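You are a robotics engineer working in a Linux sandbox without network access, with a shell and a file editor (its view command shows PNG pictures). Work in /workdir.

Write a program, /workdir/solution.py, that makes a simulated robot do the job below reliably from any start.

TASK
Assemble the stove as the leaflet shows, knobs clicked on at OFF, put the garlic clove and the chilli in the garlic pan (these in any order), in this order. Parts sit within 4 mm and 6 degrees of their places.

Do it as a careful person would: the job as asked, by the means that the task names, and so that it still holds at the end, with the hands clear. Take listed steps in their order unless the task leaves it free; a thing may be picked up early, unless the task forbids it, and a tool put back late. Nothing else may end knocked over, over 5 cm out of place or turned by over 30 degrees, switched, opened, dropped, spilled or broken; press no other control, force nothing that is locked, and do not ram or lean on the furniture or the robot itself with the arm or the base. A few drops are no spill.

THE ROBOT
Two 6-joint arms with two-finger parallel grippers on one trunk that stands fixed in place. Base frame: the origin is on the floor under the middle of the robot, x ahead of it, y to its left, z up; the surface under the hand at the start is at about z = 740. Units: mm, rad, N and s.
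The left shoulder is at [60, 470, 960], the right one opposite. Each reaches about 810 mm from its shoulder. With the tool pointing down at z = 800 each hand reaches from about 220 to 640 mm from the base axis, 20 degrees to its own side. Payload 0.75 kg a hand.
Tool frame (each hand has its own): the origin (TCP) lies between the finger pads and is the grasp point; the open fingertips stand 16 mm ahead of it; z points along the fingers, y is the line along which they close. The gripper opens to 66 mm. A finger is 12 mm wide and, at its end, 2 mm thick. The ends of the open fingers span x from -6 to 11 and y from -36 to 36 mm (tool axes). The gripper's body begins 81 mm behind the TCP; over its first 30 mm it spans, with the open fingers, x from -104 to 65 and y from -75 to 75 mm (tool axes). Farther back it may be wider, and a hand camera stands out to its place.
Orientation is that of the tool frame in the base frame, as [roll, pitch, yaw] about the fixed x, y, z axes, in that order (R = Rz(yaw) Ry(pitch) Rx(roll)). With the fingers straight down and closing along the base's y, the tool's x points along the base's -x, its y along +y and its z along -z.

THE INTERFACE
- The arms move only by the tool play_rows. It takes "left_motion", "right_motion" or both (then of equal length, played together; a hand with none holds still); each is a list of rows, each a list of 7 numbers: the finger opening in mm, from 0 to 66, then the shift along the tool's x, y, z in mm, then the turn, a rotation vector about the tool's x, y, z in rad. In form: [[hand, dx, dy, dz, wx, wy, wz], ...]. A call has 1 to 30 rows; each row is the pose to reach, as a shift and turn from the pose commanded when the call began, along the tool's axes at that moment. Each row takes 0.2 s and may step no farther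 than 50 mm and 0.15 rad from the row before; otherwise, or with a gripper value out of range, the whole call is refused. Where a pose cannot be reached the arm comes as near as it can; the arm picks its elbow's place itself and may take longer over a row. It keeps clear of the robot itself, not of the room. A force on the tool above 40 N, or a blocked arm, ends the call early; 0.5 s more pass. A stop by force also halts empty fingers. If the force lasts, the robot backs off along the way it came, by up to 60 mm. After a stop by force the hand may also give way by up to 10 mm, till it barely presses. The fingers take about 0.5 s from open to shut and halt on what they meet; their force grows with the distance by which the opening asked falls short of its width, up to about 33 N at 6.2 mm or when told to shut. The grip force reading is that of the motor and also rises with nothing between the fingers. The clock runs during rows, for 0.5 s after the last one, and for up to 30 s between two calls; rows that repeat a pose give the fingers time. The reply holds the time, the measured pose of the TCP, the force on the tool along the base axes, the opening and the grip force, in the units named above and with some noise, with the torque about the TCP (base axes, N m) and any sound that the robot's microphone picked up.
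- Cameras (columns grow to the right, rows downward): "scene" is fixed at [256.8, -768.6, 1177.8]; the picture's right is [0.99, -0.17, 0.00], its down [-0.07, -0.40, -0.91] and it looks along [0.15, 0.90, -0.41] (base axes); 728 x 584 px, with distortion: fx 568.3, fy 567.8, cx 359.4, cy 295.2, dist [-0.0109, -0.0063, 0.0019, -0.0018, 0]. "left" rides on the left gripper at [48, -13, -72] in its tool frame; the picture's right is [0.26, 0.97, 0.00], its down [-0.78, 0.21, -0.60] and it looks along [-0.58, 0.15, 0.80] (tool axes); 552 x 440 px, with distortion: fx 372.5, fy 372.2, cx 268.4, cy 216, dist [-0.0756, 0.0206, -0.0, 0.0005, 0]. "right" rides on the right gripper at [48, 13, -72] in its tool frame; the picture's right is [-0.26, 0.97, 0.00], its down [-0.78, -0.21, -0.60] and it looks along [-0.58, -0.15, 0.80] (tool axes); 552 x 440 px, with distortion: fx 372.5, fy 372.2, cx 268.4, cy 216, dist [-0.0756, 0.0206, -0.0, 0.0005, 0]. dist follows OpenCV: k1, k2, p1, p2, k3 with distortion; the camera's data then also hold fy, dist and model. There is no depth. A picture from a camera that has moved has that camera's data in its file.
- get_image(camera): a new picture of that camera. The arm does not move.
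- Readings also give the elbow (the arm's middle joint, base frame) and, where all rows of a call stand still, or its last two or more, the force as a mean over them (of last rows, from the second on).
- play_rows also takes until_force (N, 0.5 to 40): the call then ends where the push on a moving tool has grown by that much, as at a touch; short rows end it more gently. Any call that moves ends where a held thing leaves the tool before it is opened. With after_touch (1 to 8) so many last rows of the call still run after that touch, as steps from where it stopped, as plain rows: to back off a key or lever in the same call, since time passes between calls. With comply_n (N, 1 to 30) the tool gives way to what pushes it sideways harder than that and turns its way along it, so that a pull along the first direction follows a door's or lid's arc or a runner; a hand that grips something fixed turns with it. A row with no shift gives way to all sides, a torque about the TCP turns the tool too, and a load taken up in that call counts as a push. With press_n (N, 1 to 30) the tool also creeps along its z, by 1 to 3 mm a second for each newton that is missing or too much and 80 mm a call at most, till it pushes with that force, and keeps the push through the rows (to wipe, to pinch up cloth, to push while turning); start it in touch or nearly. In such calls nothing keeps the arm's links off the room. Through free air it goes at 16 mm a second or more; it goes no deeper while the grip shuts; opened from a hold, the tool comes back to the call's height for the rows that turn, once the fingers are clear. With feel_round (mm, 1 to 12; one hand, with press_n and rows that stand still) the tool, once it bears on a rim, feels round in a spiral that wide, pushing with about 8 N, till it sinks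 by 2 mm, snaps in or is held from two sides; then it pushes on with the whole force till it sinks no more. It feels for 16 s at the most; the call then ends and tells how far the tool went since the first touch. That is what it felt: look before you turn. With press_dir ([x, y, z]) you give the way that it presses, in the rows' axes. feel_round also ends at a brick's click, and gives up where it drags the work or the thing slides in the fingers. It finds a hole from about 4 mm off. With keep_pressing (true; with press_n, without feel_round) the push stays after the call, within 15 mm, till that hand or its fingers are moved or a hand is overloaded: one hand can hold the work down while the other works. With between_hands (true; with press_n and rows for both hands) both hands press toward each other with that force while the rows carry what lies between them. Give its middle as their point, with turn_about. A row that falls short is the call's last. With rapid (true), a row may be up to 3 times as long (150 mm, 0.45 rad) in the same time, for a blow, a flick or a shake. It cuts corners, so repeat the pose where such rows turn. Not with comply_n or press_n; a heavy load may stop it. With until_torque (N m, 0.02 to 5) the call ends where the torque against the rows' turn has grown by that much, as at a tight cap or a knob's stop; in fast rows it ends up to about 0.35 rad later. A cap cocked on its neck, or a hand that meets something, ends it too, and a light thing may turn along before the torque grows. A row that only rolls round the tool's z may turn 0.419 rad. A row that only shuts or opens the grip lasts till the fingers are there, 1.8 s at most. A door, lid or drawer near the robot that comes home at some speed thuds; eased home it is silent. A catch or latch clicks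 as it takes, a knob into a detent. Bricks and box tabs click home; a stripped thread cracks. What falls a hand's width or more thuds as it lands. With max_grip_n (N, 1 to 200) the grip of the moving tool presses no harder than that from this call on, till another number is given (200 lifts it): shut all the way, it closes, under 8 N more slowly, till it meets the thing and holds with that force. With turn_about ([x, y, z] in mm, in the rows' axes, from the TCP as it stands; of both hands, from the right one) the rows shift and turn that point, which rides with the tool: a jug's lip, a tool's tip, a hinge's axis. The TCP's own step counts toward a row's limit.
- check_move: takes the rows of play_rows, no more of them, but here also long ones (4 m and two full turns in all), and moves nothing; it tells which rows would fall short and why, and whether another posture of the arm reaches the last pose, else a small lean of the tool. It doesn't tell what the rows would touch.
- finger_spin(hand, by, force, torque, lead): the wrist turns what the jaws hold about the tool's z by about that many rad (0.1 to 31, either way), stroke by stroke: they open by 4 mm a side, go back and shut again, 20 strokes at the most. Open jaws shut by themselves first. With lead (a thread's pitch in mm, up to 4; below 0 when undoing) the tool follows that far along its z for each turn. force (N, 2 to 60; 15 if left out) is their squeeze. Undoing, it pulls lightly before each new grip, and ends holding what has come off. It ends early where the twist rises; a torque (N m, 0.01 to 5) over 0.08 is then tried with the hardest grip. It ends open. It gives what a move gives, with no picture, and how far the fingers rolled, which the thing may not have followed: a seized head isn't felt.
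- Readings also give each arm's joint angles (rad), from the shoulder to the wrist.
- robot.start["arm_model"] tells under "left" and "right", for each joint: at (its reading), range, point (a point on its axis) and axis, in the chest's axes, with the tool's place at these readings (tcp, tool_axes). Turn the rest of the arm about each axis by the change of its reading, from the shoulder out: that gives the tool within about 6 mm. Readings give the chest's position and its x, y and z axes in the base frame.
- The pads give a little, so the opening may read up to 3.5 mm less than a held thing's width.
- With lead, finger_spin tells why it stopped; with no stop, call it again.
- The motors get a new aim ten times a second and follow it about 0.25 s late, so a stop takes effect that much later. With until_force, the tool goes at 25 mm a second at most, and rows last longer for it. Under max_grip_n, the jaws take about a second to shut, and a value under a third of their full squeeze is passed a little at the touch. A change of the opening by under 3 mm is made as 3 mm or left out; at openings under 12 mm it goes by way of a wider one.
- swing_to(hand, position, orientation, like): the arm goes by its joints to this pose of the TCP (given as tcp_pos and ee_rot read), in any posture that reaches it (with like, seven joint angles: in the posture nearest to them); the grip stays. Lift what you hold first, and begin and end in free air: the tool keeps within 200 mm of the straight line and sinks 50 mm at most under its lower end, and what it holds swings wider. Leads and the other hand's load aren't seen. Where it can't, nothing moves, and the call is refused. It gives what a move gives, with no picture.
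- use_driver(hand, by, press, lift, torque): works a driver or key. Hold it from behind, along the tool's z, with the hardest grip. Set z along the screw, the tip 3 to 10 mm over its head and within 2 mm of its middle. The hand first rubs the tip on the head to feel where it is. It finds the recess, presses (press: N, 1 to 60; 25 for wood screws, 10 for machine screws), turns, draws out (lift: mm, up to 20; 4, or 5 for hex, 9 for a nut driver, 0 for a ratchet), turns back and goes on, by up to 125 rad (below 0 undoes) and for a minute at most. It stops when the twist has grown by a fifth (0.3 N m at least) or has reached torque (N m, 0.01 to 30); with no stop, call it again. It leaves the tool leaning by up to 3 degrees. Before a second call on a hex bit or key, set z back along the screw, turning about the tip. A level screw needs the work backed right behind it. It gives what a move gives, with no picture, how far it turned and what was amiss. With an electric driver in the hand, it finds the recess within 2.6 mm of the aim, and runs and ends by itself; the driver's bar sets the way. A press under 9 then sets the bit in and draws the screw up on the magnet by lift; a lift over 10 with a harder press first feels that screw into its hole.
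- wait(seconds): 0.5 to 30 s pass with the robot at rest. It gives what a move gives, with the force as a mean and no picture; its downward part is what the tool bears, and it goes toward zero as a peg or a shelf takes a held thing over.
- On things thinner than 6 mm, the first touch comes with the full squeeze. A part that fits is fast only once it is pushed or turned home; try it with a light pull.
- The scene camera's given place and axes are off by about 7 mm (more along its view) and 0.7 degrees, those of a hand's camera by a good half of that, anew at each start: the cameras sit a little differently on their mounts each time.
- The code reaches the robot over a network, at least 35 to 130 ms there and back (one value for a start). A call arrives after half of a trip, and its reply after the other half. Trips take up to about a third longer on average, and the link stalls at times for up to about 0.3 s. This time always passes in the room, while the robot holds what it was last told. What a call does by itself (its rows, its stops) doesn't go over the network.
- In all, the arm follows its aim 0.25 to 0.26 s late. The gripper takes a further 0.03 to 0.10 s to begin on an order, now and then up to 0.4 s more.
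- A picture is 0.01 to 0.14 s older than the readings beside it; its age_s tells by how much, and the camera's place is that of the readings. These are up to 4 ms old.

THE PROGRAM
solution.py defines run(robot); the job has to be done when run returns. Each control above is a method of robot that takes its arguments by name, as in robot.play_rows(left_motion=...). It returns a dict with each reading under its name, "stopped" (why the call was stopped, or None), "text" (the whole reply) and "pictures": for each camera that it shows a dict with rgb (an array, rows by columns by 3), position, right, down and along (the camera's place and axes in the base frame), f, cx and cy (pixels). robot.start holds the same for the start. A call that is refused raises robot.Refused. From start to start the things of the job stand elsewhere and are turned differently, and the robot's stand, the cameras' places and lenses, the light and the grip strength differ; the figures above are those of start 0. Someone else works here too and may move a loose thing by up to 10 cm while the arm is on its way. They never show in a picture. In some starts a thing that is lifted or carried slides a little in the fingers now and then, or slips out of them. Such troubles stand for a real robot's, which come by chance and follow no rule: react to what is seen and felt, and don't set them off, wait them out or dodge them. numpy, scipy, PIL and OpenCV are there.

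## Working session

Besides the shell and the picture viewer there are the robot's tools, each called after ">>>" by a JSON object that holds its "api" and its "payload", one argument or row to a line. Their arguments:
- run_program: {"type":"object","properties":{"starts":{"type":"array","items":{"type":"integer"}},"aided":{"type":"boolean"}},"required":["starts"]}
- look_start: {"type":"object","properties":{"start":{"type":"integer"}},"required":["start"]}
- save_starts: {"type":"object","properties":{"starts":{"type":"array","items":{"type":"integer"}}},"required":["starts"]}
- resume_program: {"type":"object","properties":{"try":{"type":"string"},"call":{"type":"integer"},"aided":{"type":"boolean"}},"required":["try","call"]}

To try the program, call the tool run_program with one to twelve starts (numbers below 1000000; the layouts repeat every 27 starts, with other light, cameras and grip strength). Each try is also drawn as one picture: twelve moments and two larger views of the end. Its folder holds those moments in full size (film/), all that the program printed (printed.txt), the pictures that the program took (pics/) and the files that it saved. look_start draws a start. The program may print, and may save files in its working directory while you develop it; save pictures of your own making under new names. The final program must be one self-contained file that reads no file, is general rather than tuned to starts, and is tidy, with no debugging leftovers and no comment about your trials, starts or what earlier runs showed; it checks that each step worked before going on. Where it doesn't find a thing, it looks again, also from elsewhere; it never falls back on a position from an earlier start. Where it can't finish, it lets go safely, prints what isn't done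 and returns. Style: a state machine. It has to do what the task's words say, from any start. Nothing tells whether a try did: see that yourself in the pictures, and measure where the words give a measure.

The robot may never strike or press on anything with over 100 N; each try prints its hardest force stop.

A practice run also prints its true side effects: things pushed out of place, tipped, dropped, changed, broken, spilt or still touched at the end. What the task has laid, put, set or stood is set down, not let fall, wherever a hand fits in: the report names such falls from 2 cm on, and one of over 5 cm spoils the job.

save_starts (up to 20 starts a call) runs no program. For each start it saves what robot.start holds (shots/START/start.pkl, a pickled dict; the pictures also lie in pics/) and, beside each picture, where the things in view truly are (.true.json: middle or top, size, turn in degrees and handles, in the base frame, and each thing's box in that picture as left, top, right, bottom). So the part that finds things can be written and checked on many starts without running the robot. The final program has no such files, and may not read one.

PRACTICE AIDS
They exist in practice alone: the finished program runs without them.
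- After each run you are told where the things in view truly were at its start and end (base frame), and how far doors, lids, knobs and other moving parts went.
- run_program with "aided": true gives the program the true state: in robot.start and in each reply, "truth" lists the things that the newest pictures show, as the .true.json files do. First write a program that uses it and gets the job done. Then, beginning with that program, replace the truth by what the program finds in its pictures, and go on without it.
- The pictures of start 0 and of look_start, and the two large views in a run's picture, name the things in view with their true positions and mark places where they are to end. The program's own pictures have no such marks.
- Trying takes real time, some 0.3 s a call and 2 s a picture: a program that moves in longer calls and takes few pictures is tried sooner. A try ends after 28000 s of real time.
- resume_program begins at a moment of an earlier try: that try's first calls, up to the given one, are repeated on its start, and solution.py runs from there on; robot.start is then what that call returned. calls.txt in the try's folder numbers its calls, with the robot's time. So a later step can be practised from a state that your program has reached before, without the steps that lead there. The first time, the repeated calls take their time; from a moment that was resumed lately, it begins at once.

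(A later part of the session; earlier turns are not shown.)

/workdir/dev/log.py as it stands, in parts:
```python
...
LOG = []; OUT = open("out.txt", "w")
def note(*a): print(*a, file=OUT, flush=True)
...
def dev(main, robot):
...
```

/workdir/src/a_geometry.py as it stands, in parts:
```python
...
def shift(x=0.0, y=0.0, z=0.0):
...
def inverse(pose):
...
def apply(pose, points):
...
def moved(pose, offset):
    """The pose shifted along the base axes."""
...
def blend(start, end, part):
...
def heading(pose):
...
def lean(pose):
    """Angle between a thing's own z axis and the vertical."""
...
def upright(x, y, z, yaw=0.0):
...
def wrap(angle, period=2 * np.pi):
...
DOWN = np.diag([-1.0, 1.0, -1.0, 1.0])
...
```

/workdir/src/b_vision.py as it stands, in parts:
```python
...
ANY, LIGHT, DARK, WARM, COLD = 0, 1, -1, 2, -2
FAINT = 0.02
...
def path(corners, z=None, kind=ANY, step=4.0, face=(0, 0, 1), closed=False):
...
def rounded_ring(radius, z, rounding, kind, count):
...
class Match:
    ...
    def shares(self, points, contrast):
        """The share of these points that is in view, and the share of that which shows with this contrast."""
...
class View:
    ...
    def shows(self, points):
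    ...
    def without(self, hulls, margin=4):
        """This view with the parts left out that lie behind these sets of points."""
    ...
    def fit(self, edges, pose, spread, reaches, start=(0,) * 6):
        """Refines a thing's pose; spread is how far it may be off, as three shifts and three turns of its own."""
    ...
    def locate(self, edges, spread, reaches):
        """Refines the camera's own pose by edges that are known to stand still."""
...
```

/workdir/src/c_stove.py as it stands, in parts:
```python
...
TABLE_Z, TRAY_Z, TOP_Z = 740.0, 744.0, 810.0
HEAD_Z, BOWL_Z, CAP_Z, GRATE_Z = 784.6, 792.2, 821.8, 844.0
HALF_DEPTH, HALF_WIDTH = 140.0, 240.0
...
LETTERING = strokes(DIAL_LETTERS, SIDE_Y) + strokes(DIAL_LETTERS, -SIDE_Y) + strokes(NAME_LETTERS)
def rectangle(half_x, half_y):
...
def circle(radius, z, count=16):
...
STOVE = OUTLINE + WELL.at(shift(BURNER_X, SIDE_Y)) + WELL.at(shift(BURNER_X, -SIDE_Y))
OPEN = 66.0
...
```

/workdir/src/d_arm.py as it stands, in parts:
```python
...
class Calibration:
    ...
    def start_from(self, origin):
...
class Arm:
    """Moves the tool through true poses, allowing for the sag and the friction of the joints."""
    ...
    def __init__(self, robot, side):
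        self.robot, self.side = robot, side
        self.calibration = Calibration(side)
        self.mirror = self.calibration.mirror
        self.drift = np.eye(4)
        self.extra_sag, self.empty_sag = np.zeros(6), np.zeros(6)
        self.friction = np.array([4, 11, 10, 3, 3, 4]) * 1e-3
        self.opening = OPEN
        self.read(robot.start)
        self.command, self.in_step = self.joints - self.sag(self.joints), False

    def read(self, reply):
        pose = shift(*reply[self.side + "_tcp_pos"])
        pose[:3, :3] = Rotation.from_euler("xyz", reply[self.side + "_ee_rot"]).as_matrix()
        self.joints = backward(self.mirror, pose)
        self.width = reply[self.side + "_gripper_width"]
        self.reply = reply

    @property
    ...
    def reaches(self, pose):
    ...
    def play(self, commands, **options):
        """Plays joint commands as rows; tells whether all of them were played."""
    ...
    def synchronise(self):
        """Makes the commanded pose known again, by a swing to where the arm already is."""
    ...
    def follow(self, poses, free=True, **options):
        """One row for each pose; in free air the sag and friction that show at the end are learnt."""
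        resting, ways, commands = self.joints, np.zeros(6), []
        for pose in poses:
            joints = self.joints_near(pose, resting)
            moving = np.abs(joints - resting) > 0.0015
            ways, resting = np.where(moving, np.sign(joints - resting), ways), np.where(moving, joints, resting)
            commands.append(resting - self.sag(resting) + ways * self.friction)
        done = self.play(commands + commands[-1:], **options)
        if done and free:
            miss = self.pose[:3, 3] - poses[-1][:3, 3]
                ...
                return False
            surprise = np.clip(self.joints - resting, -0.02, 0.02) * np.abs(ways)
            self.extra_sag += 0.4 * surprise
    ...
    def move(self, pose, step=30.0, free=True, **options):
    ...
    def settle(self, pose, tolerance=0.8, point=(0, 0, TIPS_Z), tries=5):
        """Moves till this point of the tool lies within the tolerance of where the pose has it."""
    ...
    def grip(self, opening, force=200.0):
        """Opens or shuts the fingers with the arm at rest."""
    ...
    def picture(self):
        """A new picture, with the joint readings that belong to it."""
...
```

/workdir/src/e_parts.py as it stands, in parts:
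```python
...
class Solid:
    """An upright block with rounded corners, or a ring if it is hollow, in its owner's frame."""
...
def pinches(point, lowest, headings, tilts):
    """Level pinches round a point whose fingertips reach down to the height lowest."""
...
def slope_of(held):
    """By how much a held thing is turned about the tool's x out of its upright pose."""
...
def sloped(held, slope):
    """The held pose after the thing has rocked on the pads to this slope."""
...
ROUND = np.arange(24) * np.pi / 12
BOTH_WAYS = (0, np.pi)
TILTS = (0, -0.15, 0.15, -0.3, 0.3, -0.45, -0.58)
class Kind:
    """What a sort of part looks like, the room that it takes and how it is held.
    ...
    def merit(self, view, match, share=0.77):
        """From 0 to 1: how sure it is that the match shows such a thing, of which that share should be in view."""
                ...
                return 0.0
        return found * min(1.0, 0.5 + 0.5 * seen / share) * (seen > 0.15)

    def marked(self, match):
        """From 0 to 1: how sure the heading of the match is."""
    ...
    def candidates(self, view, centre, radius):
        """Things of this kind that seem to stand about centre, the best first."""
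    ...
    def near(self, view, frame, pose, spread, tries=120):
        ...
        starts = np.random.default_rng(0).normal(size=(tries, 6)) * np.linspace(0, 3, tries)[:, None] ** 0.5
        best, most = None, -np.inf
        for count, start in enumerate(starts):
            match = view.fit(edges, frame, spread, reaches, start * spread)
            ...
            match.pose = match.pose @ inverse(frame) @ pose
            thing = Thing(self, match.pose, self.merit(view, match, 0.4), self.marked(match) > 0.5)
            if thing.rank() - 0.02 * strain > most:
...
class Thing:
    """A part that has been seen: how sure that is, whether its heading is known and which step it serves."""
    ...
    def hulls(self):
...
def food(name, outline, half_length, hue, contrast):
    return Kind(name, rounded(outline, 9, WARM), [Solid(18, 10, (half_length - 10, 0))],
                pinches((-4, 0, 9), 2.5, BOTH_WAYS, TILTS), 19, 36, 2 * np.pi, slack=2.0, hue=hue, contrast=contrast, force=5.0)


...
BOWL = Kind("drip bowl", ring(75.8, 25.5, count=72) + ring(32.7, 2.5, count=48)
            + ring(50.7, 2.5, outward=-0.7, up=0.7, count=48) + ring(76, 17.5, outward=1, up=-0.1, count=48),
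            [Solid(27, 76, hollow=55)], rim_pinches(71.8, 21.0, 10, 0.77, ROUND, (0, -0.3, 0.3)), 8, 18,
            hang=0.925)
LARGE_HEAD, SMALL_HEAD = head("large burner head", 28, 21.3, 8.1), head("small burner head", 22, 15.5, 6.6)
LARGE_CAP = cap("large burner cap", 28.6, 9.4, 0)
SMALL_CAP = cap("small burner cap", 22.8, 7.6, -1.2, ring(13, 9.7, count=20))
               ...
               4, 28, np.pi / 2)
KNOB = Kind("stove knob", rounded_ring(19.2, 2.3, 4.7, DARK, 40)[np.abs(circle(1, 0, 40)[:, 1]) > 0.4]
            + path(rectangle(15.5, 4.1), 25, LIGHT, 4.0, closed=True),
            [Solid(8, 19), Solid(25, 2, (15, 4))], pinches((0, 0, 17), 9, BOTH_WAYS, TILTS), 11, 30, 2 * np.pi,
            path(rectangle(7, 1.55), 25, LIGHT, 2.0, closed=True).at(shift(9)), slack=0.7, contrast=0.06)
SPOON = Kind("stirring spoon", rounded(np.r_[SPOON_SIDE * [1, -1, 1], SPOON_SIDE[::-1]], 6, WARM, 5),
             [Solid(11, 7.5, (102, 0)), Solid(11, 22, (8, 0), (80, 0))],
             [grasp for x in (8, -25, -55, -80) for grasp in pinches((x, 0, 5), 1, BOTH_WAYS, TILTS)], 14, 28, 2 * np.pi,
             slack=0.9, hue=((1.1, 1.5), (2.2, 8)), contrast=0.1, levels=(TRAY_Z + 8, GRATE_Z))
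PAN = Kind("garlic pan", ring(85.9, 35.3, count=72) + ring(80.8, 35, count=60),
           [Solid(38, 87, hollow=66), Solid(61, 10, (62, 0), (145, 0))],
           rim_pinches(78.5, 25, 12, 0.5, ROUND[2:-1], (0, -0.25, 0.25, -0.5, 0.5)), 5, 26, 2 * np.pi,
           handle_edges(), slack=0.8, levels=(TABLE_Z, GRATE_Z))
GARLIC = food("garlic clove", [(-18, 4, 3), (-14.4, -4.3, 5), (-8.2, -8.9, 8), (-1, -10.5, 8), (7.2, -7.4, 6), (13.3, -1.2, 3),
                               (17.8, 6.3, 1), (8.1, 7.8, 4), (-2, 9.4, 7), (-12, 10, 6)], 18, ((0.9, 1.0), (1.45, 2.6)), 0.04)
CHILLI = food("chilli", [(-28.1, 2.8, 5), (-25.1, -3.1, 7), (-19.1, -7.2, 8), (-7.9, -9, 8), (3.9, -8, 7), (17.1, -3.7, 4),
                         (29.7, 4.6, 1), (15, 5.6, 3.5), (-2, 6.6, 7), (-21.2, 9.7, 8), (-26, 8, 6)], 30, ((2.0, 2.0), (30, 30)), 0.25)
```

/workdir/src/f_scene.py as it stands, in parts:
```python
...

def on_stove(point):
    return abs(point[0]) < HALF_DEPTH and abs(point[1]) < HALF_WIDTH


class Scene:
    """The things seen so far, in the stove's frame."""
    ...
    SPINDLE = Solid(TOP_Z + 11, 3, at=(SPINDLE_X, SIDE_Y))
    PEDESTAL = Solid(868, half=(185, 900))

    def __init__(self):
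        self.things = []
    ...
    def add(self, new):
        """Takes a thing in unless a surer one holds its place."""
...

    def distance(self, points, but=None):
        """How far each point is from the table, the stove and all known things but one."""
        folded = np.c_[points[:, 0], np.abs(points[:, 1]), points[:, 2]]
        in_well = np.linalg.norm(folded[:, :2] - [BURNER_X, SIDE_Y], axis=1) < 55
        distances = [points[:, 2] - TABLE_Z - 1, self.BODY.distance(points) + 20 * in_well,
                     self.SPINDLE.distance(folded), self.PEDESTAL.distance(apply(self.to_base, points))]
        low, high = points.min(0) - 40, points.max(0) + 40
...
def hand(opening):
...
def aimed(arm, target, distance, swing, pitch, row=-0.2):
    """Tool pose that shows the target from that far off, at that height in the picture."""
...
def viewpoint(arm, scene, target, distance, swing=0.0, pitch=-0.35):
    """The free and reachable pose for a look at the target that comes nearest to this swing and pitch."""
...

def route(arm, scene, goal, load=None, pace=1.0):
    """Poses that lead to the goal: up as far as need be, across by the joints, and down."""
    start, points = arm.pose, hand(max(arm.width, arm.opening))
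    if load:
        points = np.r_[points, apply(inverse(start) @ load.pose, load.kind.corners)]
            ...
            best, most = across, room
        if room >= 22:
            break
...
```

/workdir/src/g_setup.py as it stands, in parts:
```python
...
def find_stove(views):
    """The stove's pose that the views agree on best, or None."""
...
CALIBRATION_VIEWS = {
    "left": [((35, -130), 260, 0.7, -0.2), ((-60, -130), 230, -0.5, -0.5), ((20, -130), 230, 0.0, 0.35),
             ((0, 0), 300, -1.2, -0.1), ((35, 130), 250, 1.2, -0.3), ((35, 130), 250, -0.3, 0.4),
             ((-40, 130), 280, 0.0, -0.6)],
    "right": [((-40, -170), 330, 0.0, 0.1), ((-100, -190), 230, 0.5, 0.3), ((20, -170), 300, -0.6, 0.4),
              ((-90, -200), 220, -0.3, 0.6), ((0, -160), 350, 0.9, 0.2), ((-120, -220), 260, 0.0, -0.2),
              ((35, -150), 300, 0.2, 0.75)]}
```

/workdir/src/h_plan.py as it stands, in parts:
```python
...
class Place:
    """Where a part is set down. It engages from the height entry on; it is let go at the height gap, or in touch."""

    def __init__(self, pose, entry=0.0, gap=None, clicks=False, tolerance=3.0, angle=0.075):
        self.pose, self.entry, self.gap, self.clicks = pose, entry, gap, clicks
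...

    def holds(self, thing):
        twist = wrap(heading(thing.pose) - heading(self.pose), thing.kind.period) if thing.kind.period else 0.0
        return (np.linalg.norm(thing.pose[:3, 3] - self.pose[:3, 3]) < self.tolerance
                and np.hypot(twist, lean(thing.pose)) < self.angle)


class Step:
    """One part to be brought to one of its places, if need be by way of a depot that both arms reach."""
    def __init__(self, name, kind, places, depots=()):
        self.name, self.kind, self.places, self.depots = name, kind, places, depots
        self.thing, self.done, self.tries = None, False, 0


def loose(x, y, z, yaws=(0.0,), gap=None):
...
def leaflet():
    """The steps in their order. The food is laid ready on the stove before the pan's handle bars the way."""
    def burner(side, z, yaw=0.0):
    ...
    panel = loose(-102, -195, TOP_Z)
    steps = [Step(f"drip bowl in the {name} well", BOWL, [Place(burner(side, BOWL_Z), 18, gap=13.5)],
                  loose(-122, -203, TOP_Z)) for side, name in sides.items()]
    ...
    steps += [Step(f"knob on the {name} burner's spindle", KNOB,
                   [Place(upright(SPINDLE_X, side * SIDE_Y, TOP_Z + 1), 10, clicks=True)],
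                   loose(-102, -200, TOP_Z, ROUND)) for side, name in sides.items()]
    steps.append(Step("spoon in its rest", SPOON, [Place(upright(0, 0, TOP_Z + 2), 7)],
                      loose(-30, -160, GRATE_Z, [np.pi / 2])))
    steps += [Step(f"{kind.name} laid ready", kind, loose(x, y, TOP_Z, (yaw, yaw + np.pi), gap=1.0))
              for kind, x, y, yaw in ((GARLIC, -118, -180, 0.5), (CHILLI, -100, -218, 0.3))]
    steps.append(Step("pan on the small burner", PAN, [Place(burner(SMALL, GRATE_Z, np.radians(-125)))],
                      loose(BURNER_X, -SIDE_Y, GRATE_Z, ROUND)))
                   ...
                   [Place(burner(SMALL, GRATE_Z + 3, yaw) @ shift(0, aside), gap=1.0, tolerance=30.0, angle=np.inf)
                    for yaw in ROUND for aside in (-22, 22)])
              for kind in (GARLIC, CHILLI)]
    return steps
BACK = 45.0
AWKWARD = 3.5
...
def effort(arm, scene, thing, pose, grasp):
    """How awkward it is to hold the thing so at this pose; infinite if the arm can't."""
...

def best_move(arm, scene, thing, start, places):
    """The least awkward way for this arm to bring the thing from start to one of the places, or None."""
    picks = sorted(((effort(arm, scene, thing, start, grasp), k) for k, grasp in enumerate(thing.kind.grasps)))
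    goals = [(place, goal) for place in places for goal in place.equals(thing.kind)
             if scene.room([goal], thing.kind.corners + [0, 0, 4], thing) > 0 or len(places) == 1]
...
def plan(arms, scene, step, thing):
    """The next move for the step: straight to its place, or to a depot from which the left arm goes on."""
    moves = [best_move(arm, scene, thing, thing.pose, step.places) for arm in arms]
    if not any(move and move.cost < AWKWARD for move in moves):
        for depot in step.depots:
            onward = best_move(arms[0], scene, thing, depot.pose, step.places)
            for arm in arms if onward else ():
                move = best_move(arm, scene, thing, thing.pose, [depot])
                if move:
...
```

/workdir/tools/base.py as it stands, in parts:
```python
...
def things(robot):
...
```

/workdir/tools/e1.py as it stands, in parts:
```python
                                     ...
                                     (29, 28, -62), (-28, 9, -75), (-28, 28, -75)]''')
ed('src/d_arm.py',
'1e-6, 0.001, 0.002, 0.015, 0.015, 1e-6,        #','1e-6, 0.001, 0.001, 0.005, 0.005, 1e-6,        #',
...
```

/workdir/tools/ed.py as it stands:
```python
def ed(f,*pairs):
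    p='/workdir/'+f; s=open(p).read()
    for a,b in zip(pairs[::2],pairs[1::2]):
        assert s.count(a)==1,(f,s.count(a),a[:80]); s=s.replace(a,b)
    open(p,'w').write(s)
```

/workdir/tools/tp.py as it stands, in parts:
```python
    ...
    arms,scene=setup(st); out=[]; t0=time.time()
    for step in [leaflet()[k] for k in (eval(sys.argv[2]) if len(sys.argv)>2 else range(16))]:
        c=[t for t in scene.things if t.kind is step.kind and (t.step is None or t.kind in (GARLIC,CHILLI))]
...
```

```bash
cd /workdir/tools && cat > e2.py <<'EOF'
from ed import ed
ed('src/g_setup.py',
'''((-40, 130), 280, 0.0, -0.6)],''','''((-40, 130), 280, 0.0, -0.6), ((0, 100), 280, 2.0, -0.2), ((0, -100), 280, 2.6, 0.2),
             ((0, -100), 280, -2.6, -0.1)],''',
'''              ((35, -150), 300, 0.2, 0.75)]}''','''              ((35, -150), 300, 0.2, 0.75), ((-50, -160), 280, 2.6, 0.2), ((-50, -160), 280, 2.0, -0.2),
              ((-50, -160), 280, -2.6, -0.1)]}''')
ed('src/d_arm.py',
'''        self.opening = OPEN
        self.read(robot.start)''','''        self.opening, self.heard = OPEN, ""
        self.read(robot.start)''',
'''        self.reply = reply
''','''        self.heard += "".join(line for line in reply.get("text", "").splitlines() if "heard" in line)
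        self.reply = reply
''',
'''            surprise = np.clip(self.joints - resting, -0.02, 0.02) * np.abs(ways)''',
'''            surprise = np.clip(self.joints - resting, -0.02, 0.02) * np.abs(ways) * self.in_step''')
ed('src/e_parts.py',
'''KNOB = Kind("stove knob", rounded_ring(19.2, 2.3, 4.7, DARK, 40)[np.abs(circle(1, 0, 40)[:, 1]) > 0.4]
            + path(rectangle(15.5, 4.1), 25, LIGHT, 4.0, closed=True),''',
'''KNOB = Kind("stove knob", rounded_ring(19.2, 2.3, 4.7, DARK, 60)[np.abs(circle(1, 0, 60)[:, 1]) > 0.4],''',
'''        best, most = None, -np.inf
        for count, start in enumerate(starts):''','''        expected = view.fit(self.edges, pose, [1e-3] * 6, reaches[-1:])
        share = np.clip(0.8 * expected.shares(slice(len(self.body.points)), FAINT)[0], 0.1, 0.4)
        unmarked = expected.shares(slice(len(self.body.points), None), FAINT)[0] < 0.3
        best, most = None, -np.inf
        for count, start in enumerate(starts):''',
'self.merit(view, match, 0.4), self.marked(match) > 0.5)','self.merit(view, match, share), unmarked or self.marked(match) > 0.5)',
'(seen > 0.15)','(seen > 0.3 * share)',
'hue=hue, contrast=contrast, force=5.0)','''hue=hue, contrast=contrast,
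                force=5.0, levels=(TRAY_Z, TOP_Z, GRATE_Z + 3))''')
ed('src/f_scene.py',
'''def on_stove(point):
    return abs(point[0]) < HALF_DEPTH and abs(point[1]) < HALF_WIDTH


''','',
'''    PEDESTAL = Solid(868, half=(185, 900))
''','''    PEDESTAL = Solid(868, half=(185, 900))
    LEAFLET_X, LEAFLET_LEAN = 400.0, 0.25
''',
'''    def distance(self, points, but=None):
        """How far each point is from the table, the stove and all known things but one."""''',
'''    def floor(self, point):
        """The height of the table, the stove or the parts on it at this spot."""
        fitted = Scene()
        fitted.things = [thing for thing in self.things if thing.step and thing.step.done]
        column = np.array([(point[0], point[1], z) for z in np.arange(TABLE_Z, TABLE_Z + 160, 2.0)])
        return column[fitted.distance(column) <= 0, 2].max()

    def distance(self, points, but=None):
        """How far each point is from the table, the stove and all known things but one."""''',
'+ 20 * in_well,','+ 24 * in_well,',
'''                     self.SPINDLE.distance(folded), self.PEDESTAL.distance(apply(self.to_base, points))]''',
'''                     self.SPINDLE.distance(folded), self.PEDESTAL.distance(apply(self.to_base, points)),
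                     self.LEAFLET_X + self.LEAFLET_LEAN * (points[:, 2] - TABLE_Z) - points[:, 0]]''',
'''        fitted = Scene()
        fitted.things''','''        fitted = copy.copy(self)
        fitted.things''',
'def route(arm, scene, goal, load=None, pace=1.0):','def route(arm, scene, goal, load, clearance):',
'''    start, points = arm.pose, hand(max(arm.width, arm.opening))
''','''    start, points, pace = arm.pose, hand(max(arm.width, arm.opening)), 0.6 if load else 1.0
''',
'if room >= 22:','if room >= clearance:')
ed('src/h_plan.py',
'tolerance=3.0, angle=0.075):','tolerance=2.8, angle=0.075):',
'''    def holds(self, thing):
        twist = wrap(heading(thing.pose) - heading(self.pose), thing.kind.period) if thing.kind.period else 0.0
        return (np.linalg.norm(thing.pose[:3, 3] - self.pose[:3, 3]) < self.tolerance
                and np.hypot(twist, lean(thing.pose)) < self.angle)
''','''    def misfit(self, thing):
        """How far the thing is off, as a share of what is allowed."""
        twist = wrap(heading(thing.pose) - heading(self.pose), thing.kind.period) if thing.kind.period else 0.0
        offset = thing.pose[:3, 3] - self.pose[:3, 3]
        return max(np.hypot(*offset[:2]) / self.tolerance, abs(offset[2]) / (self.tolerance + 1.2),
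                   np.hypot(twist, lean(thing.pose)) / self.angle)
''',
'''        self.thing, self.done, self.tries = None, False, 0
''','''        self.thing, self.tries, self.picks = None, 0, []
        self.done = self.confirmed = self.clicked = False

    def misfit(self, thing):
        return min(place.misfit(thing) for place in self.places)
''',
'''    """The steps in their order. The food is laid ready on the stove before the pan's handle bars the way."""''','''    """The steps in their order."""''',
'[Place(burner(side, BOWL_Z), 18, gap=13.5)]','[Place(burner(side, BOWL_Z), 26, 13.5, tolerance=2.2)]',
'10, clicks=True)],','10, clicks=True, tolerance=4.0)],',
'upright(0, 0, TOP_Z + 2), 7)','upright(0, 0, TOP_Z + 1), 7)',
'''    steps += [Step(f"{kind.name} laid ready", kind, loose(x, y, TOP_Z, (yaw, yaw + np.pi), gap=1.0))
              for kind, x, y, yaw in ((GARLIC, -118, -180, 0.5), (CHILLI, -100, -218, 0.3))]
''','',
'''                    for yaw in ROUND for aside in (-22, 22)])
''','''                    for yaw in ROUND for aside in (-22, 22)], loose(-120, -185, TOP_Z, ROUND, gap=1.0))
''',
'''def best_move(arm, scene, thing, start, places):
    """The least awkward way for this arm to bring the thing from start to one of the places, or None."""
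    picks = sorted(((effort(arm, scene, thing, start, grasp), k) for k, grasp in enumerate(thing.kind.grasps)))
''','''def best_move(arm, scene, thing, start, places, tried=()):
    """The least awkward way for this arm to bring the thing from start to one of the places, or None.

    Tool poses that have been tried before count against a grasp.
    """
    def repeats(grasp):
        return sum(other is arm and np.abs(tool - start @ grasp)[:3, :3].max() < 0.25 for other, tool in tried)

    picks = sorted((effort(arm, scene, thing, start, grasp) + 0.4 * repeats(grasp), k)
                   for k, grasp in enumerate(thing.kind.grasps))
''',
'moves = [best_move(arm, scene, thing, thing.pose, step.places) for arm in arms]','moves = [best_move(arm, scene, thing, thing.pose, step.places, step.picks) for arm in arms]',
'move = best_move(arm, scene, thing, thing.pose, [depot])','move = best_move(arm, scene, thing, thing.pose, [depot], step.picks)',
'''    if not any(move and move.cost < AWKWARD for move in moves):
        for depot in step.depots:
''','''    if not any(move and move.cost < AWKWARD for move in moves):
        for depot in (depot for depot in step.depots if depot.misfit(thing) > 1 or not any(moves)):
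''')
EOF
python3 e2.py
cat > ../src/i_job.py <<'EOF'


# ---------------------------------------------------------------- the job

class State(enum.Enum):
    (CALIBRATE, SURVEY, PLAN, SEEK, APPROACH, GRASP, CARRY, SET_DOWN, CLICK, RELEASE, CHECK, CENTRE, RECOVER, REVIEW,
     FINISH) = range(15)


class Stopped(Exception):
    """A move in free air was cut short."""


SURVEY_SPOTS = {"right": [(-110, -370), (-110, -520), (30, -530), (30, -380), (170, -380), (170, -530)],
                "left": [(0, 380), (200, 380), (280, 0), (280, -170)]}
TRAY_KINDS = (BOWL, LARGE_HEAD, SMALL_HEAD, LARGE_CAP, SMALL_CAP, KNOB, SPOON, GARLIC, CHILLI)
SURE, LIKELY = 0.7, 0.6
HOVER = 24.0
MOST_TRIES, MOST_STOPS = 10, 20


class Job:
    """The state machine: each state is a method that returns the next state."""

    def __init__(self, robot):
        self.robot = robot
        self.arms = [Arm(robot, "left"), Arm(robot, "right")]
        self.scene = Scene()
        self.steps = leaflet()
        self.arm = self.step = self.move = self.held = self.source = None
        self.surveys = self.reviews = self.stops = self.setbacks = 0

    def run(self):
        state = State.CALIBRATE
        while state:
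            try:
                state = getattr(self, state.name.lower())()
            except (Stopped, self.robot.Refused):
                state = State.RECOVER if state not in (State.CALIBRATE, State.FINISH) else None
        undone = [step.name for step in self.steps if not step.done]
        print("Not done: " + "; ".join(undone) if undone else "All done.")

    # ---- moving and looking

    def park(self):
        arm = self.arm
        if arm:
            home = arm.calibration.foot @ upright(330, -arm.mirror * 430, 950) @ DOWN
            self.travel(arm, home)
            self.arm = None

    def travel(self, arm, goal):
        """Brings the arm to the goal, the other one being out of the way."""
        if self.arm is not arm:
            self.park()
            self.arm = arm
        arm.synchronise()
        arm.drift = np.eye(4)
        load = self.load() if self.held is not None else None
        if not arm.follow(route(arm, self.scene, goal, load, 22 + 12 * self.setbacks)):
            raise Stopped

    def load(self):
        self.step.thing.pose = self.arm.pose @ self.held
        return self.step.thing

    def look(self):
        """A view from the working arm, whose own pose is corrected by the stove where that shows."""
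        arm = self.arm
        view = arm.view(arm.picture(), arm.joints)
        if self.held is not None:
            self.load()
        bare = view.without(hull for thing in self.scene.things if thing.pose[2, 3] > TRAY_Z + 25
                            for hull in thing.hulls())
        near = np.linalg.norm(LETTERING.points - view.pose[:3, 3], axis=1) < 190
        match = bare.locate(STOVE + LETTERING[near], (0.8, 0.8, 0.6, 0.003, 0.003, 0.003), (6, 4, 2.5, 2))
        if match.visible.sum() > 25 and match.found > 0.75:
            arm.drift = match.pose @ inverse(view.pose) @ arm.drift
            view.pose = match.pose
        return view

    def look_at(self, target, distance, swing=0.0, arms=None):
        """A view of the target from whichever arm can take it, or None."""
        for arm in arms or sorted(self.arms, key=lambda arm: np.linalg.norm(arm.shoulder - target)):
            pose = viewpoint(arm, self.scene, np.array(target, float), distance, swing)
            if pose is not None:
                arm.opening = OPEN
                self.travel(arm, pose)
                return self.look()
        return None

    def note_things(self, view, kinds, centre, radius):
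        """Adds to the scene what the view shows of these kinds, standing on the table or on the stove."""
        for kind in kinds:
            for level in kind.levels:
                for thing in kind.candidates(view, (centre[0], centre[1], level), radius):
                    if thing.merit > LIKELY and abs(self.scene.floor(thing.pose[:3, 3]) - level) < 15:
                        self.scene.add(thing)

    def missing(self):
        """The kinds of which fewer things are known than the job needs."""
        kinds = [step.kind for step in self.steps]
        known = [thing.kind for thing in self.scene.things if thing.headed]
        return [kind for kind in dict.fromkeys(kinds) if known.count(kind) < kinds.count(kind)]

    def track(self, view, thing, tilt=0.01):
        """The thing as this view shows it near its known pose, or None."""
        kind = thing.kind
        spread = (2.5, 2.5, 1.5, tilt, tilt, min(0.1, 3 / kind.radius) if kind.period else 1e-4)
        sights = [kind.near(view, thing.pose, thing.pose, spread, 40)]
        if sights[0].merit < 0.85 or not sights[0].headed:
            sights += kind.candidates(view, thing.pose[:3, 3], 25)
        best = max(sights, key=Thing.rank)
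        return best if best.merit > LIKELY and best.headed else None

    def inspect(self, step):
        """Measures where the step's thing lies, from two sides unless it is plainly right; tells whether it showed."""
        thing, sights = step.thing, []
        for swing in (0.0, 0.9, -0.9, 1.8):
            view = self.look_at(thing.pose[:3, 3], 190 + thing.kind.radius / 2, swing, self.arms)
            sight = view and self.track(view, thing, 0.01 if thing.kind.period else 0.04)
            if sight:
                sights.append(sight.pose)
                agreed = np.linalg.norm(sights[0][:3, 3] - sights[-1][:3, 3]) < 5
                thing.pose = blend(sights[0], sights[-1], 0.5) if agreed and thing.kind.period else sight.pose
                thing.pose[:3, 3] = np.mean(sights, axis=0)[:3, 3] if agreed else sight.pose[:3, 3]
                if len(sights) == 2 or step.misfit(thing) < 0.7:
                    break
        return bool(sights)

    # ---- handling

    def sight_load(self):
        """Measures how the thing lies in the fingers, if it shows there."""
        view, kind, tool = self.look(), self.step.kind, self.arm.pose
        spread = (2, 1.5, 2.5, 0.05, 0.06, 0.04) if kind.hang else (2.5, 1, 2, 0.012, 0.05, 0.015)
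        sight = kind.near(view, tool, tool @ self.held, spread)
        if sight.merit > SURE:
            self.held = inverse(tool) @ sight.pose

    def holding(self):
        return self.arm.opening == 0 and self.arm.width > max(0.8, self.step.kind.width - 8)

    def resting(self):
        """The held thing's pose in the tool frame once its place bears it; one that hangs is levelled by that."""
        if self.step.kind.hang:
            return sloped(self.held, slope_of(inverse(self.move.grasp)))
        return self.held

    def over_goal(self, height):
        return moved(self.move.goal, (0, 0, height)) @ inverse(self.resting())

    def height(self):
        return (self.arm.pose @ self.resting())[2, 3] - self.move.goal[2, 3]

    def bring(self, height, tolerance=None):
        """Moves the held thing to this height over its goal; gives the height at which it then is."""
        arm, tool = self.arm, self.over_goal(height)
        if not (arm.settle(tool, tolerance, self.held[:3, 3]) if tolerance else arm.move(tool, 5.0, free=False)):
            raise Stopped
        return self.height()

    def push(self, force, **options):
        """Presses straight down with the force; gives the height over the goal that the thing comes to."""
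        arm = self.arm
        down = arm.pose[:3, :3].T @ [0, 0, -1]
        arm.play([arm.command] * 10, press_n=force, press_dir=down.tolist(), **options)
        return self.height()

    def let_go(self, opening):
        """Opens the fingers and draws them clear."""
        arm = self.arm
        arm.grip(opening)
        self.held = None
        if not arm.move(arm.pose @ shift(z=-BACK), 9.0):
            raise Stopped

    def try_again(self):
        """Carries the held thing to its goal anew or, if that keeps failing, back to where it was taken."""
        self.setbacks += 1
        if self.setbacks == 3:
            self.move.place, self.move.goal = Place(self.source, tolerance=np.inf), self.source
        return State.CARRY if self.setbacks < 6 else State.FINISH

    # ---- the states

    def calibrate(self):
        """Finds the stove and fits both arms' errors to pictures of it."""
        left, right = self.arms
        shots = {arm: [(self.robot.start["pictures"][arm.side], arm.joints)] for arm in self.arms}
        for arm in self.arms:
            arm.synchronise()
        right.move(shift(330, -330, 1000) @ DOWN)
        for count, (x, y) in enumerate(itertools.product((400, 300, 520), (150, 330))):
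            left.move(aimed(left, np.array([x, y, TOP_Z]), 320, 0.4, -0.2))
            shots[left].append((left.picture(), left.joints))
            stove = find_stove([left.view(*shot) for shot in shots[left]]) if count else None
            if stove is not None:
                break
        else:
            return State.FINISH
        origin, self.scene.to_base = inverse(stove), stove
        for arm in self.arms:
            arm.calibration.start_from(origin)
            for (x, y), distance, swing, pitch in CALIBRATION_VIEWS[arm.side]:
                pose = viewpoint(arm, self.scene, np.array([x, y, TOP_Z]), distance, swing, pitch)
                if pose is not None:
                    self.travel(arm, pose)
                    shots[arm].append((arm.picture(), arm.joints))
            if calibrate(arm, shots[arm]) < 4:
                return State.FINISH
            origin = arm.calibration.foot
        return State.SURVEY

    def survey(self):
        """Looks over the table round the stove for the things that are missing, each time from other places."""
        swing, scale = (0.0, 0.5, -0.5, 0.9)[self.surveys % 4], 1 + 0.12 * (self.surveys % 3)
        self.surveys += 1
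        wanted = self.missing()
        for arm in self.arms[::-1]:
            kinds = [kind for kind in wanted if (kind in TRAY_KINDS) == (arm.side == "right") or self.surveys > 2]
            for x, y in SURVEY_SPOTS[arm.side] if kinds else ():
                view = self.look_at((x * scale, y * scale, TRAY_Z), 280 * scale, swing, [arm])
                if view:
                    self.note_things(view, kinds, (x * scale, y * scale), 190)
        return State.SURVEY if self.missing() and self.surveys < 3 else State.PLAN

    def plan(self):
        """Chooses the thing, the arm and the grasp for the first step that isn't done."""
        step = self.step = next((step for step in self.steps if not step.done), None)
        if step is None:
            return State.REVIEW
        step.tries += 1
        if step.tries > MOST_TRIES:
            return State.FINISH
        wanted = sum(other.kind is step.kind and not other.done for other in self.steps)
        free = [thing for thing in self.scene.things if thing.kind is step.kind and thing.step is None]
        choice = [step.thing] if step.thing else sorted(free, key=Thing.rank)[-wanted:]
        if not choice:
            return State.SURVEY
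        moves = {thing: plan(self.arms, self.scene, step, thing) for thing in choice if thing.headed}
        step.thing = min(choice, key=lambda thing: moves[thing].cost if moves.get(thing) else np.inf)
        step.thing.step, self.move = step, moves.get(step.thing)
        return State.APPROACH if self.move else State.SEEK

    def seek(self):
        """Looks for the step's thing round its last place, from several sides."""
        step, lost = self.step, self.step.thing
        if lost in self.scene.things:
            self.scene.things.remove(lost)
        centre, known = lost.pose[:3, 3], list(self.scene.things)
        for swing in np.roll([0, 0.7, -0.7, 1.3], step.tries):
            view = self.look_at((centre[0], centre[1], self.scene.floor(centre)), 270 + step.kind.radius / 2, swing)
            if view:
                self.note_things(view, [step.kind], centre, 150)
            fresh = [thing for thing in self.scene.things if thing not in known and thing.headed and thing.merit > SURE]
            if fresh:
                break
        step.thing = min(fresh, key=lambda thing: np.linalg.norm(thing.pose[:3, 3] - centre), default=None)
        step.confirmed = bool(fresh) and np.linalg.norm(step.thing.pose[:3, 3] - centre) < 4
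        step.done = bool(fresh) and step.misfit(step.thing) < 0.7 and step.places[0].clicks == step.clicked
        if fresh:
            step.thing.step = step
        return State.PLAN

    def approach(self):
        """Brings the open fingers before the thing and looks whether it is still there."""
        step, arm, thing = self.step, self.move.arm, self.step.thing
        step.picks.append((arm, thing.pose @ self.move.grasp))
        arm.opening = thing.kind.gape
        self.travel(arm, thing.pose @ self.move.grasp @ shift(z=-BACK))
        sight = self.track(self.look(), thing) or step.confirmed and thing
        step.confirmed = False
        if not sight:
            return State.SEEK
        change = apply(sight.pose, thing.kind.corners) - apply(thing.pose, thing.kind.corners)
        thing.pose = sight.pose
        return State.GRASP if np.linalg.norm(change, axis=1).max() < 14 else State.PLAN

    def grasp(self):
        arm, thing, place = self.arm, self.step.thing, self.move.place
        tool = thing.pose @ self.move.grasp
        if not (arm.settle(tool @ shift(z=-24), 1.5) and arm.move(tool, 6.0, free=False)):
            raise Stopped
        if np.linalg.norm(arm.pose[:3, 3] - tool[:3, 3]) > 1.2:
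            arm.move(tool, 6.0, free=False)
        arm.grip(0, thing.kind.force)
        if not self.holding() or arm.width > thing.kind.width + 6:
            self.let_go(thing.kind.gape)
            return State.PLAN
        self.held = inverse(arm.pose) @ thing.pose
        self.held[1, 3] = inverse(self.move.grasp)[1, 3]
        self.source, self.setbacks, arm.heard = thing.pose, 0, ""
        on_spindle = place.clicks and np.linalg.norm(thing.pose[:3, 3] - place.pose[:3, 3]) < 6
        return State.CLICK if on_spindle else State.CARRY

    def carry(self):
        arm = self.arm
        if not arm.move(moved(arm.pose, (0, 0, 20)), 5.0):
            raise Stopped
        if self.step.kind.hang and not self.setbacks:
            self.held = sloped(self.held, self.step.kind.hang)
        self.travel(arm, self.over_goal(self.move.place.entry + HOVER))
        self.sight_load()
        return State.SET_DOWN if self.holding() else State.RECOVER

    def set_down(self):
        """Lines the thing up over its place and lowers it till it is borne."""
        place = self.move.place
        self.bring(place.entry + 7, 1.5)
        if place.tolerance < 5:
            self.sight_load()
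        self.bring(place.entry + 4, 0.7 if place.tolerance < 5 else 1.5)
        if place.gap is not None:
            self.bring(place.gap)
            return State.RELEASE
        for aim in np.r_[np.arange(place.entry - 2, 3, -6), 0, -3, -6, -9]:
            height = self.bring(aim)
            if height - aim > 2.2:
                break
        if place.entry and height > 3.5 and self.push(10, feel_round=4) > 3.5:
            return self.try_again()
        return State.CLICK if place.clicks else State.RELEASE

    def click(self):
        """Turns the knob to OFF if need be, and presses it till it is heard to snap on."""
        if abs(wrap(heading(self.load().pose) - heading(self.move.goal))) > 0.05:
            self.bring(self.height())
        for force in (25, 30, 30):
            self.push(force)
            self.step.clicked |= "snap" in self.arm.heard
            if self.step.clicked:
                break
        return State.RELEASE

    def release(self):
        pose = self.arm.pose @ self.resting()
        self.step.thing.pose = upright(pose[0, 3], pose[1, 3], self.move.goal[2, 3], heading(pose))
        self.let_go(self.step.kind.gape)
        self.setbacks = 0
        return State.CHECK if self.move.place in self.step.places else State.PLAN

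    def check(self):
        """Looks whether the thing sits in its place."""
        step = self.step
        if not self.inspect(step):
            return State.SEEK
        step.done = step.misfit(step.thing) < 1 and step.places[0].clicks == step.clicked
        in_well = step.kind is BOWL and np.linalg.norm((step.thing.pose - step.places[0].pose)[:2, 3]) < 17
        return State.CENTRE if in_well and not step.done else State.PLAN

    def centre(self):
        """Centres a drip bowl in its well by spreading the fingers in its hole."""
        step, arm, goal = self.step, self.arms[0], self.step.places[0].pose
        step.tries += 1
        if step.tries > MOST_TRIES:
            return State.FINISH
        x, y = (step.thing.pose - goal)[:2, 3]
        spreads = [(effort(arm, self.scene, step.thing, goal, grasp) + 3 * abs(aside), goal @ grasp)
                   for aside in (0, -0.3, 0.3, -0.6, 0.6, -1.0, 1.0)
                   for grasp in pinches((0, 0, 1), -2, np.add(BOTH_WAYS, np.arctan2(x, -y) + aside), TILTS)]
        cost, tool = min(spreads, key=lambda spread: spread[0])
        if cost == np.inf:
            return State.FINISH
        arm.opening = narrow = float(np.clip(50 - 2 * np.hypot(x, y), 20, 36))
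        self.travel(arm, tool @ shift(z=-BACK))
        if not (arm.settle(tool @ shift(z=-14), 0.8) and arm.move(tool, 4.0, free=False)):
            raise Stopped
        if np.linalg.norm(arm.pose[:3, 3] - tool[:3, 3]) > 1.2:
            arm.move(tool, 4.0, free=False)
        arm.grip(60)
        self.let_go(narrow)
        step.thing.pose = goal.copy()
        return State.CHECK

    def recover(self):
        """After a stop: a thing still held is carried anew, a lost one is sought."""
        self.stops += 1
        if self.stops > MOST_STOPS:
            return State.FINISH
        if self.held is not None and self.holding():
            return self.try_again()
        lost = self.held is not None and self.load()
        self.setbacks = 0 if lost else min(self.setbacks + 1, 3)
        self.let_go(self.step.kind.gape if lost else self.arm.opening)
        return State.SEEK if lost else State.PLAN

    def review(self):
        """Looks once more at the parts that lie open; one that has been shifted since is done again."""
        self.reviews += 1
        for count, step in enumerate(self.steps if self.reviews <= 3 else ()):
            spot = step.places[0].pose[:2, 3]
            covered = any(np.linalg.norm(later.places[0].pose[:2, 3] - spot) < 5 and later.kind.radius > 20
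                          for later in self.steps[count + 1:])
            if covered and step.kind not in (GARLIC, CHILLI):
                continue
            self.step, seen = step, self.inspect(step)
            if not seen or step.misfit(step.thing) > 1.4:
                step.done = False
                return State.PLAN if seen else State.SEEK
        return State.FINISH

    def finish(self):
        """Lowers a thing still held till it touches, lets go and takes the hand away."""
        if self.held is not None:
            drop = TABLE_Z - self.load().pose[2, 3]
            self.arm.move(moved(self.arm.pose, (0, 0, drop)), 5.0, free=False, until_force=8)
            self.let_go(self.step.kind.gape)
        self.park()
        return None


def run(robot):
    Job(robot).run()
EOF
cd .. && cat > dev/trace.py <<'EOF'
def P(T, ref=None):
    p = T[:3, 3] - (ref[:3, 3] if ref is not None else 0); t = np.degrees(T[:2, 2])
    return "(%.1f %.1f %.1f|%.1f %.1f %.0f)" % (*p, *t, np.degrees(wrap(heading(T) - (heading(ref) if ref is not None else 0))))
STOVE_T = []
def true_of(thing):
    out = []
    for t in ROBOT.truth or []:
        if t["name"] == "table stove body" and not STOVE_T: STOVE_T.append(upright(*t["centre"][:2], 0, np.radians(t["yaw"] + 90)))
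    for t in ROBOT.truth or []:
        if STOVE_T and t["name"] == ("pan" if thing.kind is PAN else thing.kind.name):
            p = apply(inverse(STOVE_T[0]), t.get("centre", t.get("top"))); out.append((np.linalg.norm(p - thing.pose[:3, 3]), "T(%.0f %.0f %.0f|%s %.0f)" % (*p, t.get("tilt", ""), t["yaw"] - np.degrees(heading(STOVE_T[0])))))
    return min(out)[1] if out else ""
def wrapm(name, after):
    f = getattr(Job, name)
    def g(self, *a, **k):
        n = ROBOT.n + 1
        try: r = f(self, *a, **k)
        except (Stopped, ROBOT.Refused) as e: note("#%d" % ROBOT.n, name, "EXC", repr(e)[:200]); raise
        after(self, n, r, *a); return r
    setattr(Job, name, g)
def snap(self, tag, thing=None):
    LOG.append(dict(t="mark", n=ROBOT.n, tag=tag, kind=thing.kind.name if thing else None, pose=thing.pose.copy() if thing else None, held=self.held))
SNAPS = {}
def _plan(self, n, r):
    m = self.move
    if r is State.APPROACH: note("#%d t=%.0f PLAN %s try %d %s cost %.1f tilt %.0f from %s to %s" % (ROBOT.n, ROBOT.clock, self.step.name, self.step.tries, m.arm.side, m.cost, np.degrees(lean(self.step.thing.pose @ m.grasp @ DOWN)), P(self.step.thing.pose), P(m.goal)))
    else: note("#%d PLAN ->" % ROBOT.n, r, self.step and self.step.name)
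wrapm("plan", _plan)
wrapm("survey", lambda s, n, r: note("SURVEY", [k.name for k in s.missing()], "; ".join("%s %.2f%s %s" % (t.kind.name, t.merit, "" if t.headed else "?", P(t.pose)) for t in s.scene.things)))
wrapm("calibrate", lambda s, n, r: [note("CAL", a.side, a.calibration.errors[:6] * 1e3, a.calibration.errors[18:21], P(inverse(a.calibration.foot))) for a in s.arms])
def _look(s, n, v):
    [e for e in LOG if e["t"] == "view"][-1].update(pose=v.pose); s._d = "d%s" % (s.arm.pose[:3, 3] - s.arm.calibration.tool(s.arm.joints)[:3, 3]); true_of(Thing(BOWL, np.eye(4)))
wrapm("look", _look)
_near = Kind.near
def near(self, view, frame, pose, spread, *a):
    r = _near(self, view, frame, pose, spread, *a); LOG.append(dict(t="near", n=view.n, kind=self.name, frame=frame, pose=pose, spread=spread, out=r.pose, merit=r.merit)); SNAPS["m"] = r.merit; return r
Kind.near = near
def _track(s, n, r, view, thing, *a):
    note("   #%d track" % ROBOT.n, s._d, "%.2f%s %s was %s" % (r.merit, "" if r.headed else "?", P(r.pose), P(thing.pose, r.pose)) if r else "NONE %.2f " % SNAPS["m"] + P(thing.pose), true_of(thing)); snap(s, "track", r or thing)
wrapm("track", _track)
wrapm("sight_load", lambda s, n, r: (note("   #%d load" % ROBOT.n, s._d, "%.2f" % SNAPS["m"], "" if SNAPS["m"] > SURE else "UNSEEN", "slid", P(s.move.grasp @ s.held), "at", P(s.load().pose), true_of(s.step.thing), "w", s.arm.width), snap(s, "load", s.step.thing)))
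wrapm("grasp", lambda s, n, r: note("   #%d grasp" % ROBOT.n, r.name, "w", s.arm.width, s.arm.reply[s.arm.side + "_grasp_force"], P(s.move.grasp @ s.held) if s.held is not None else "MISSED"))
wrapm("bring", lambda s, n, r, h, *a: note("     #%d bring %.0f:" % (ROBOT.n, h), P(s.arm.pose @ s.resting(), s.move.goal), s.arm.reply[s.arm.side + "_contact_force"]))
wrapm("push", lambda s, n, r, h, *a: note("     #%d push %.0f:" % (ROBOT.n, h), P(s.arm.pose @ s.resting(), s.move.goal), s.arm.reply[s.arm.side + "_contact_force"]))
wrapm("check", lambda s, n, r: note("   CHECK", "done" if s.step.done else "FAILED " + r.name, "%.2f" % s.step.misfit(s.step.thing)))
for _n in ("seek", "recover", "review", "centre", "try_again"): wrapm(_n, lambda s, n, r, _n=_n: note("#%d" % n, _n.upper(), r.name, s.step and s.step.thing and P(s.step.thing.pose)))
for _n in ("travel",): wrapm(_n, lambda *a: None)
_follow = Arm.follow
def follow(self, poses, free=True, **k):
    r = _follow(self, poses, free, **k); miss = self.pose[:3, 3] - poses[-1][:3, 3]
    force = self.calibration.foot[:3, :3] @ self.reply[self.side + "_contact_force"]
    LOG.append(dict(t="follow", n=ROBOT.n, free=free, ok=r, miss=miss, force=force))
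    if not r: note("  #%d blocked" % ROBOT.n, miss, force)
    return r
Arm.follow = follow
def main(robot):
    job = Job(robot); tweak(job); job.run()
def tweak(job): pass
def run(robot): dev(main, robot)
EOF
./build.sh trace && cd tools && sed -i 's/else range(16))/else range(14))/' tp.py && (python3 tp.py "[0,4,15,18]" & python3 tp.py "[23,1,7,14]"; wait)
```

```text
1696 solution.py
0 35s R3.1/44L2.4/44 R3.0/44 L0.7/0 R2.3/25L0.5/0 R2.2/8L0.4/0 L1.6/17 L0.5/0 L0.6/0 R1.9/17L0.6/0 R1.9/17L0.5/0 R2.6/17L0.7/0 L2.2/28 R2.3/17L1.3/8 R2.2/17L1.3/8
23 46s L3.2/46 L3.7/46 L0.6/0 R2.6/33L0.5/0 R2.5/25L0.4/0 L1.0/8 L0.5/0 L0.7/0 R2.4/25L0.6/0 R2.6/25L0.6/0 XXX XXX R3.0/33L1.7/17 R3.0/33L1.7/17
1 16s R3.0/44L2.5/44 R3.1/46 L3.0/25 R1.6/17 R1.1/0L0.6/0 R1.5/17 L0.5/0 L0.6/0 R1.2/0L0.7/0 R0.9/0 R1.3/0L0.8/0 L2.3/31 R2.0/17 R2.1/17
4 49s R3.1/44L2.4/44 R3.1/44 L0.7/0 R2.4/25L0.5/0 R2.0/17L0.4/0 L1.6/17 L0.5/0 L0.6/0 R1.9/17L0.6/0 R2.0/17L0.6/0 R2.8/17L0.7/0 XXX R2.4/17L1.8/17 R2.4/17L1.8/17
7 29s R3.1/44L2.3/44 R3.0/44 L0.7/0 R2.2/25L0.5/0 R2.1/17L0.5/0 L1.5/17 L0.5/0 L0.6/0 R2.0/17L0.6/0 R2.0/17L0.7/0 R2.4/17L0.7/0 L2.1/28 R2.6/17L1.7/17 R2.7/17L1.7/17
14 33s R3.1/44L2.3/44 R3.1/44 L0.8/0 R2.3/25L0.5/0 R1.7/8L0.5/0 L1.8/25 L0.5/0 L0.6/0 R1.6/8L0.8/0 R1.7/8L0.7/0 R2.2/8L0.7/0 L2.2/28 R2.4/17L1.3/8 R2.5/17L1.3/8
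15 52s R3.1/44L2.4/44 R2.8/44 L1.1/8 R2.2/25L0.5/0 R2.0/17L0.4/0 L2.2/33 L0.5/0 L0.6/0 R1.9/17L0.6/0 R1.9/17L0.6/0 R2.6/17L0.7/0 XXX R2.4/17L1.3/8 R2.4/17L1.3/8
18 19s R3.1/44L2.5/44 R2.8/44 R1.4/0L0.9/8 R1.0/8 R1.3/0L0.8/0 R1.2/8 L0.5/0 L0.6/0 R1.7/0L1.2/8 R1.1/0 R1.3/0L0.8/0 L2.0/28 R1.2/8 R1.2/8
```

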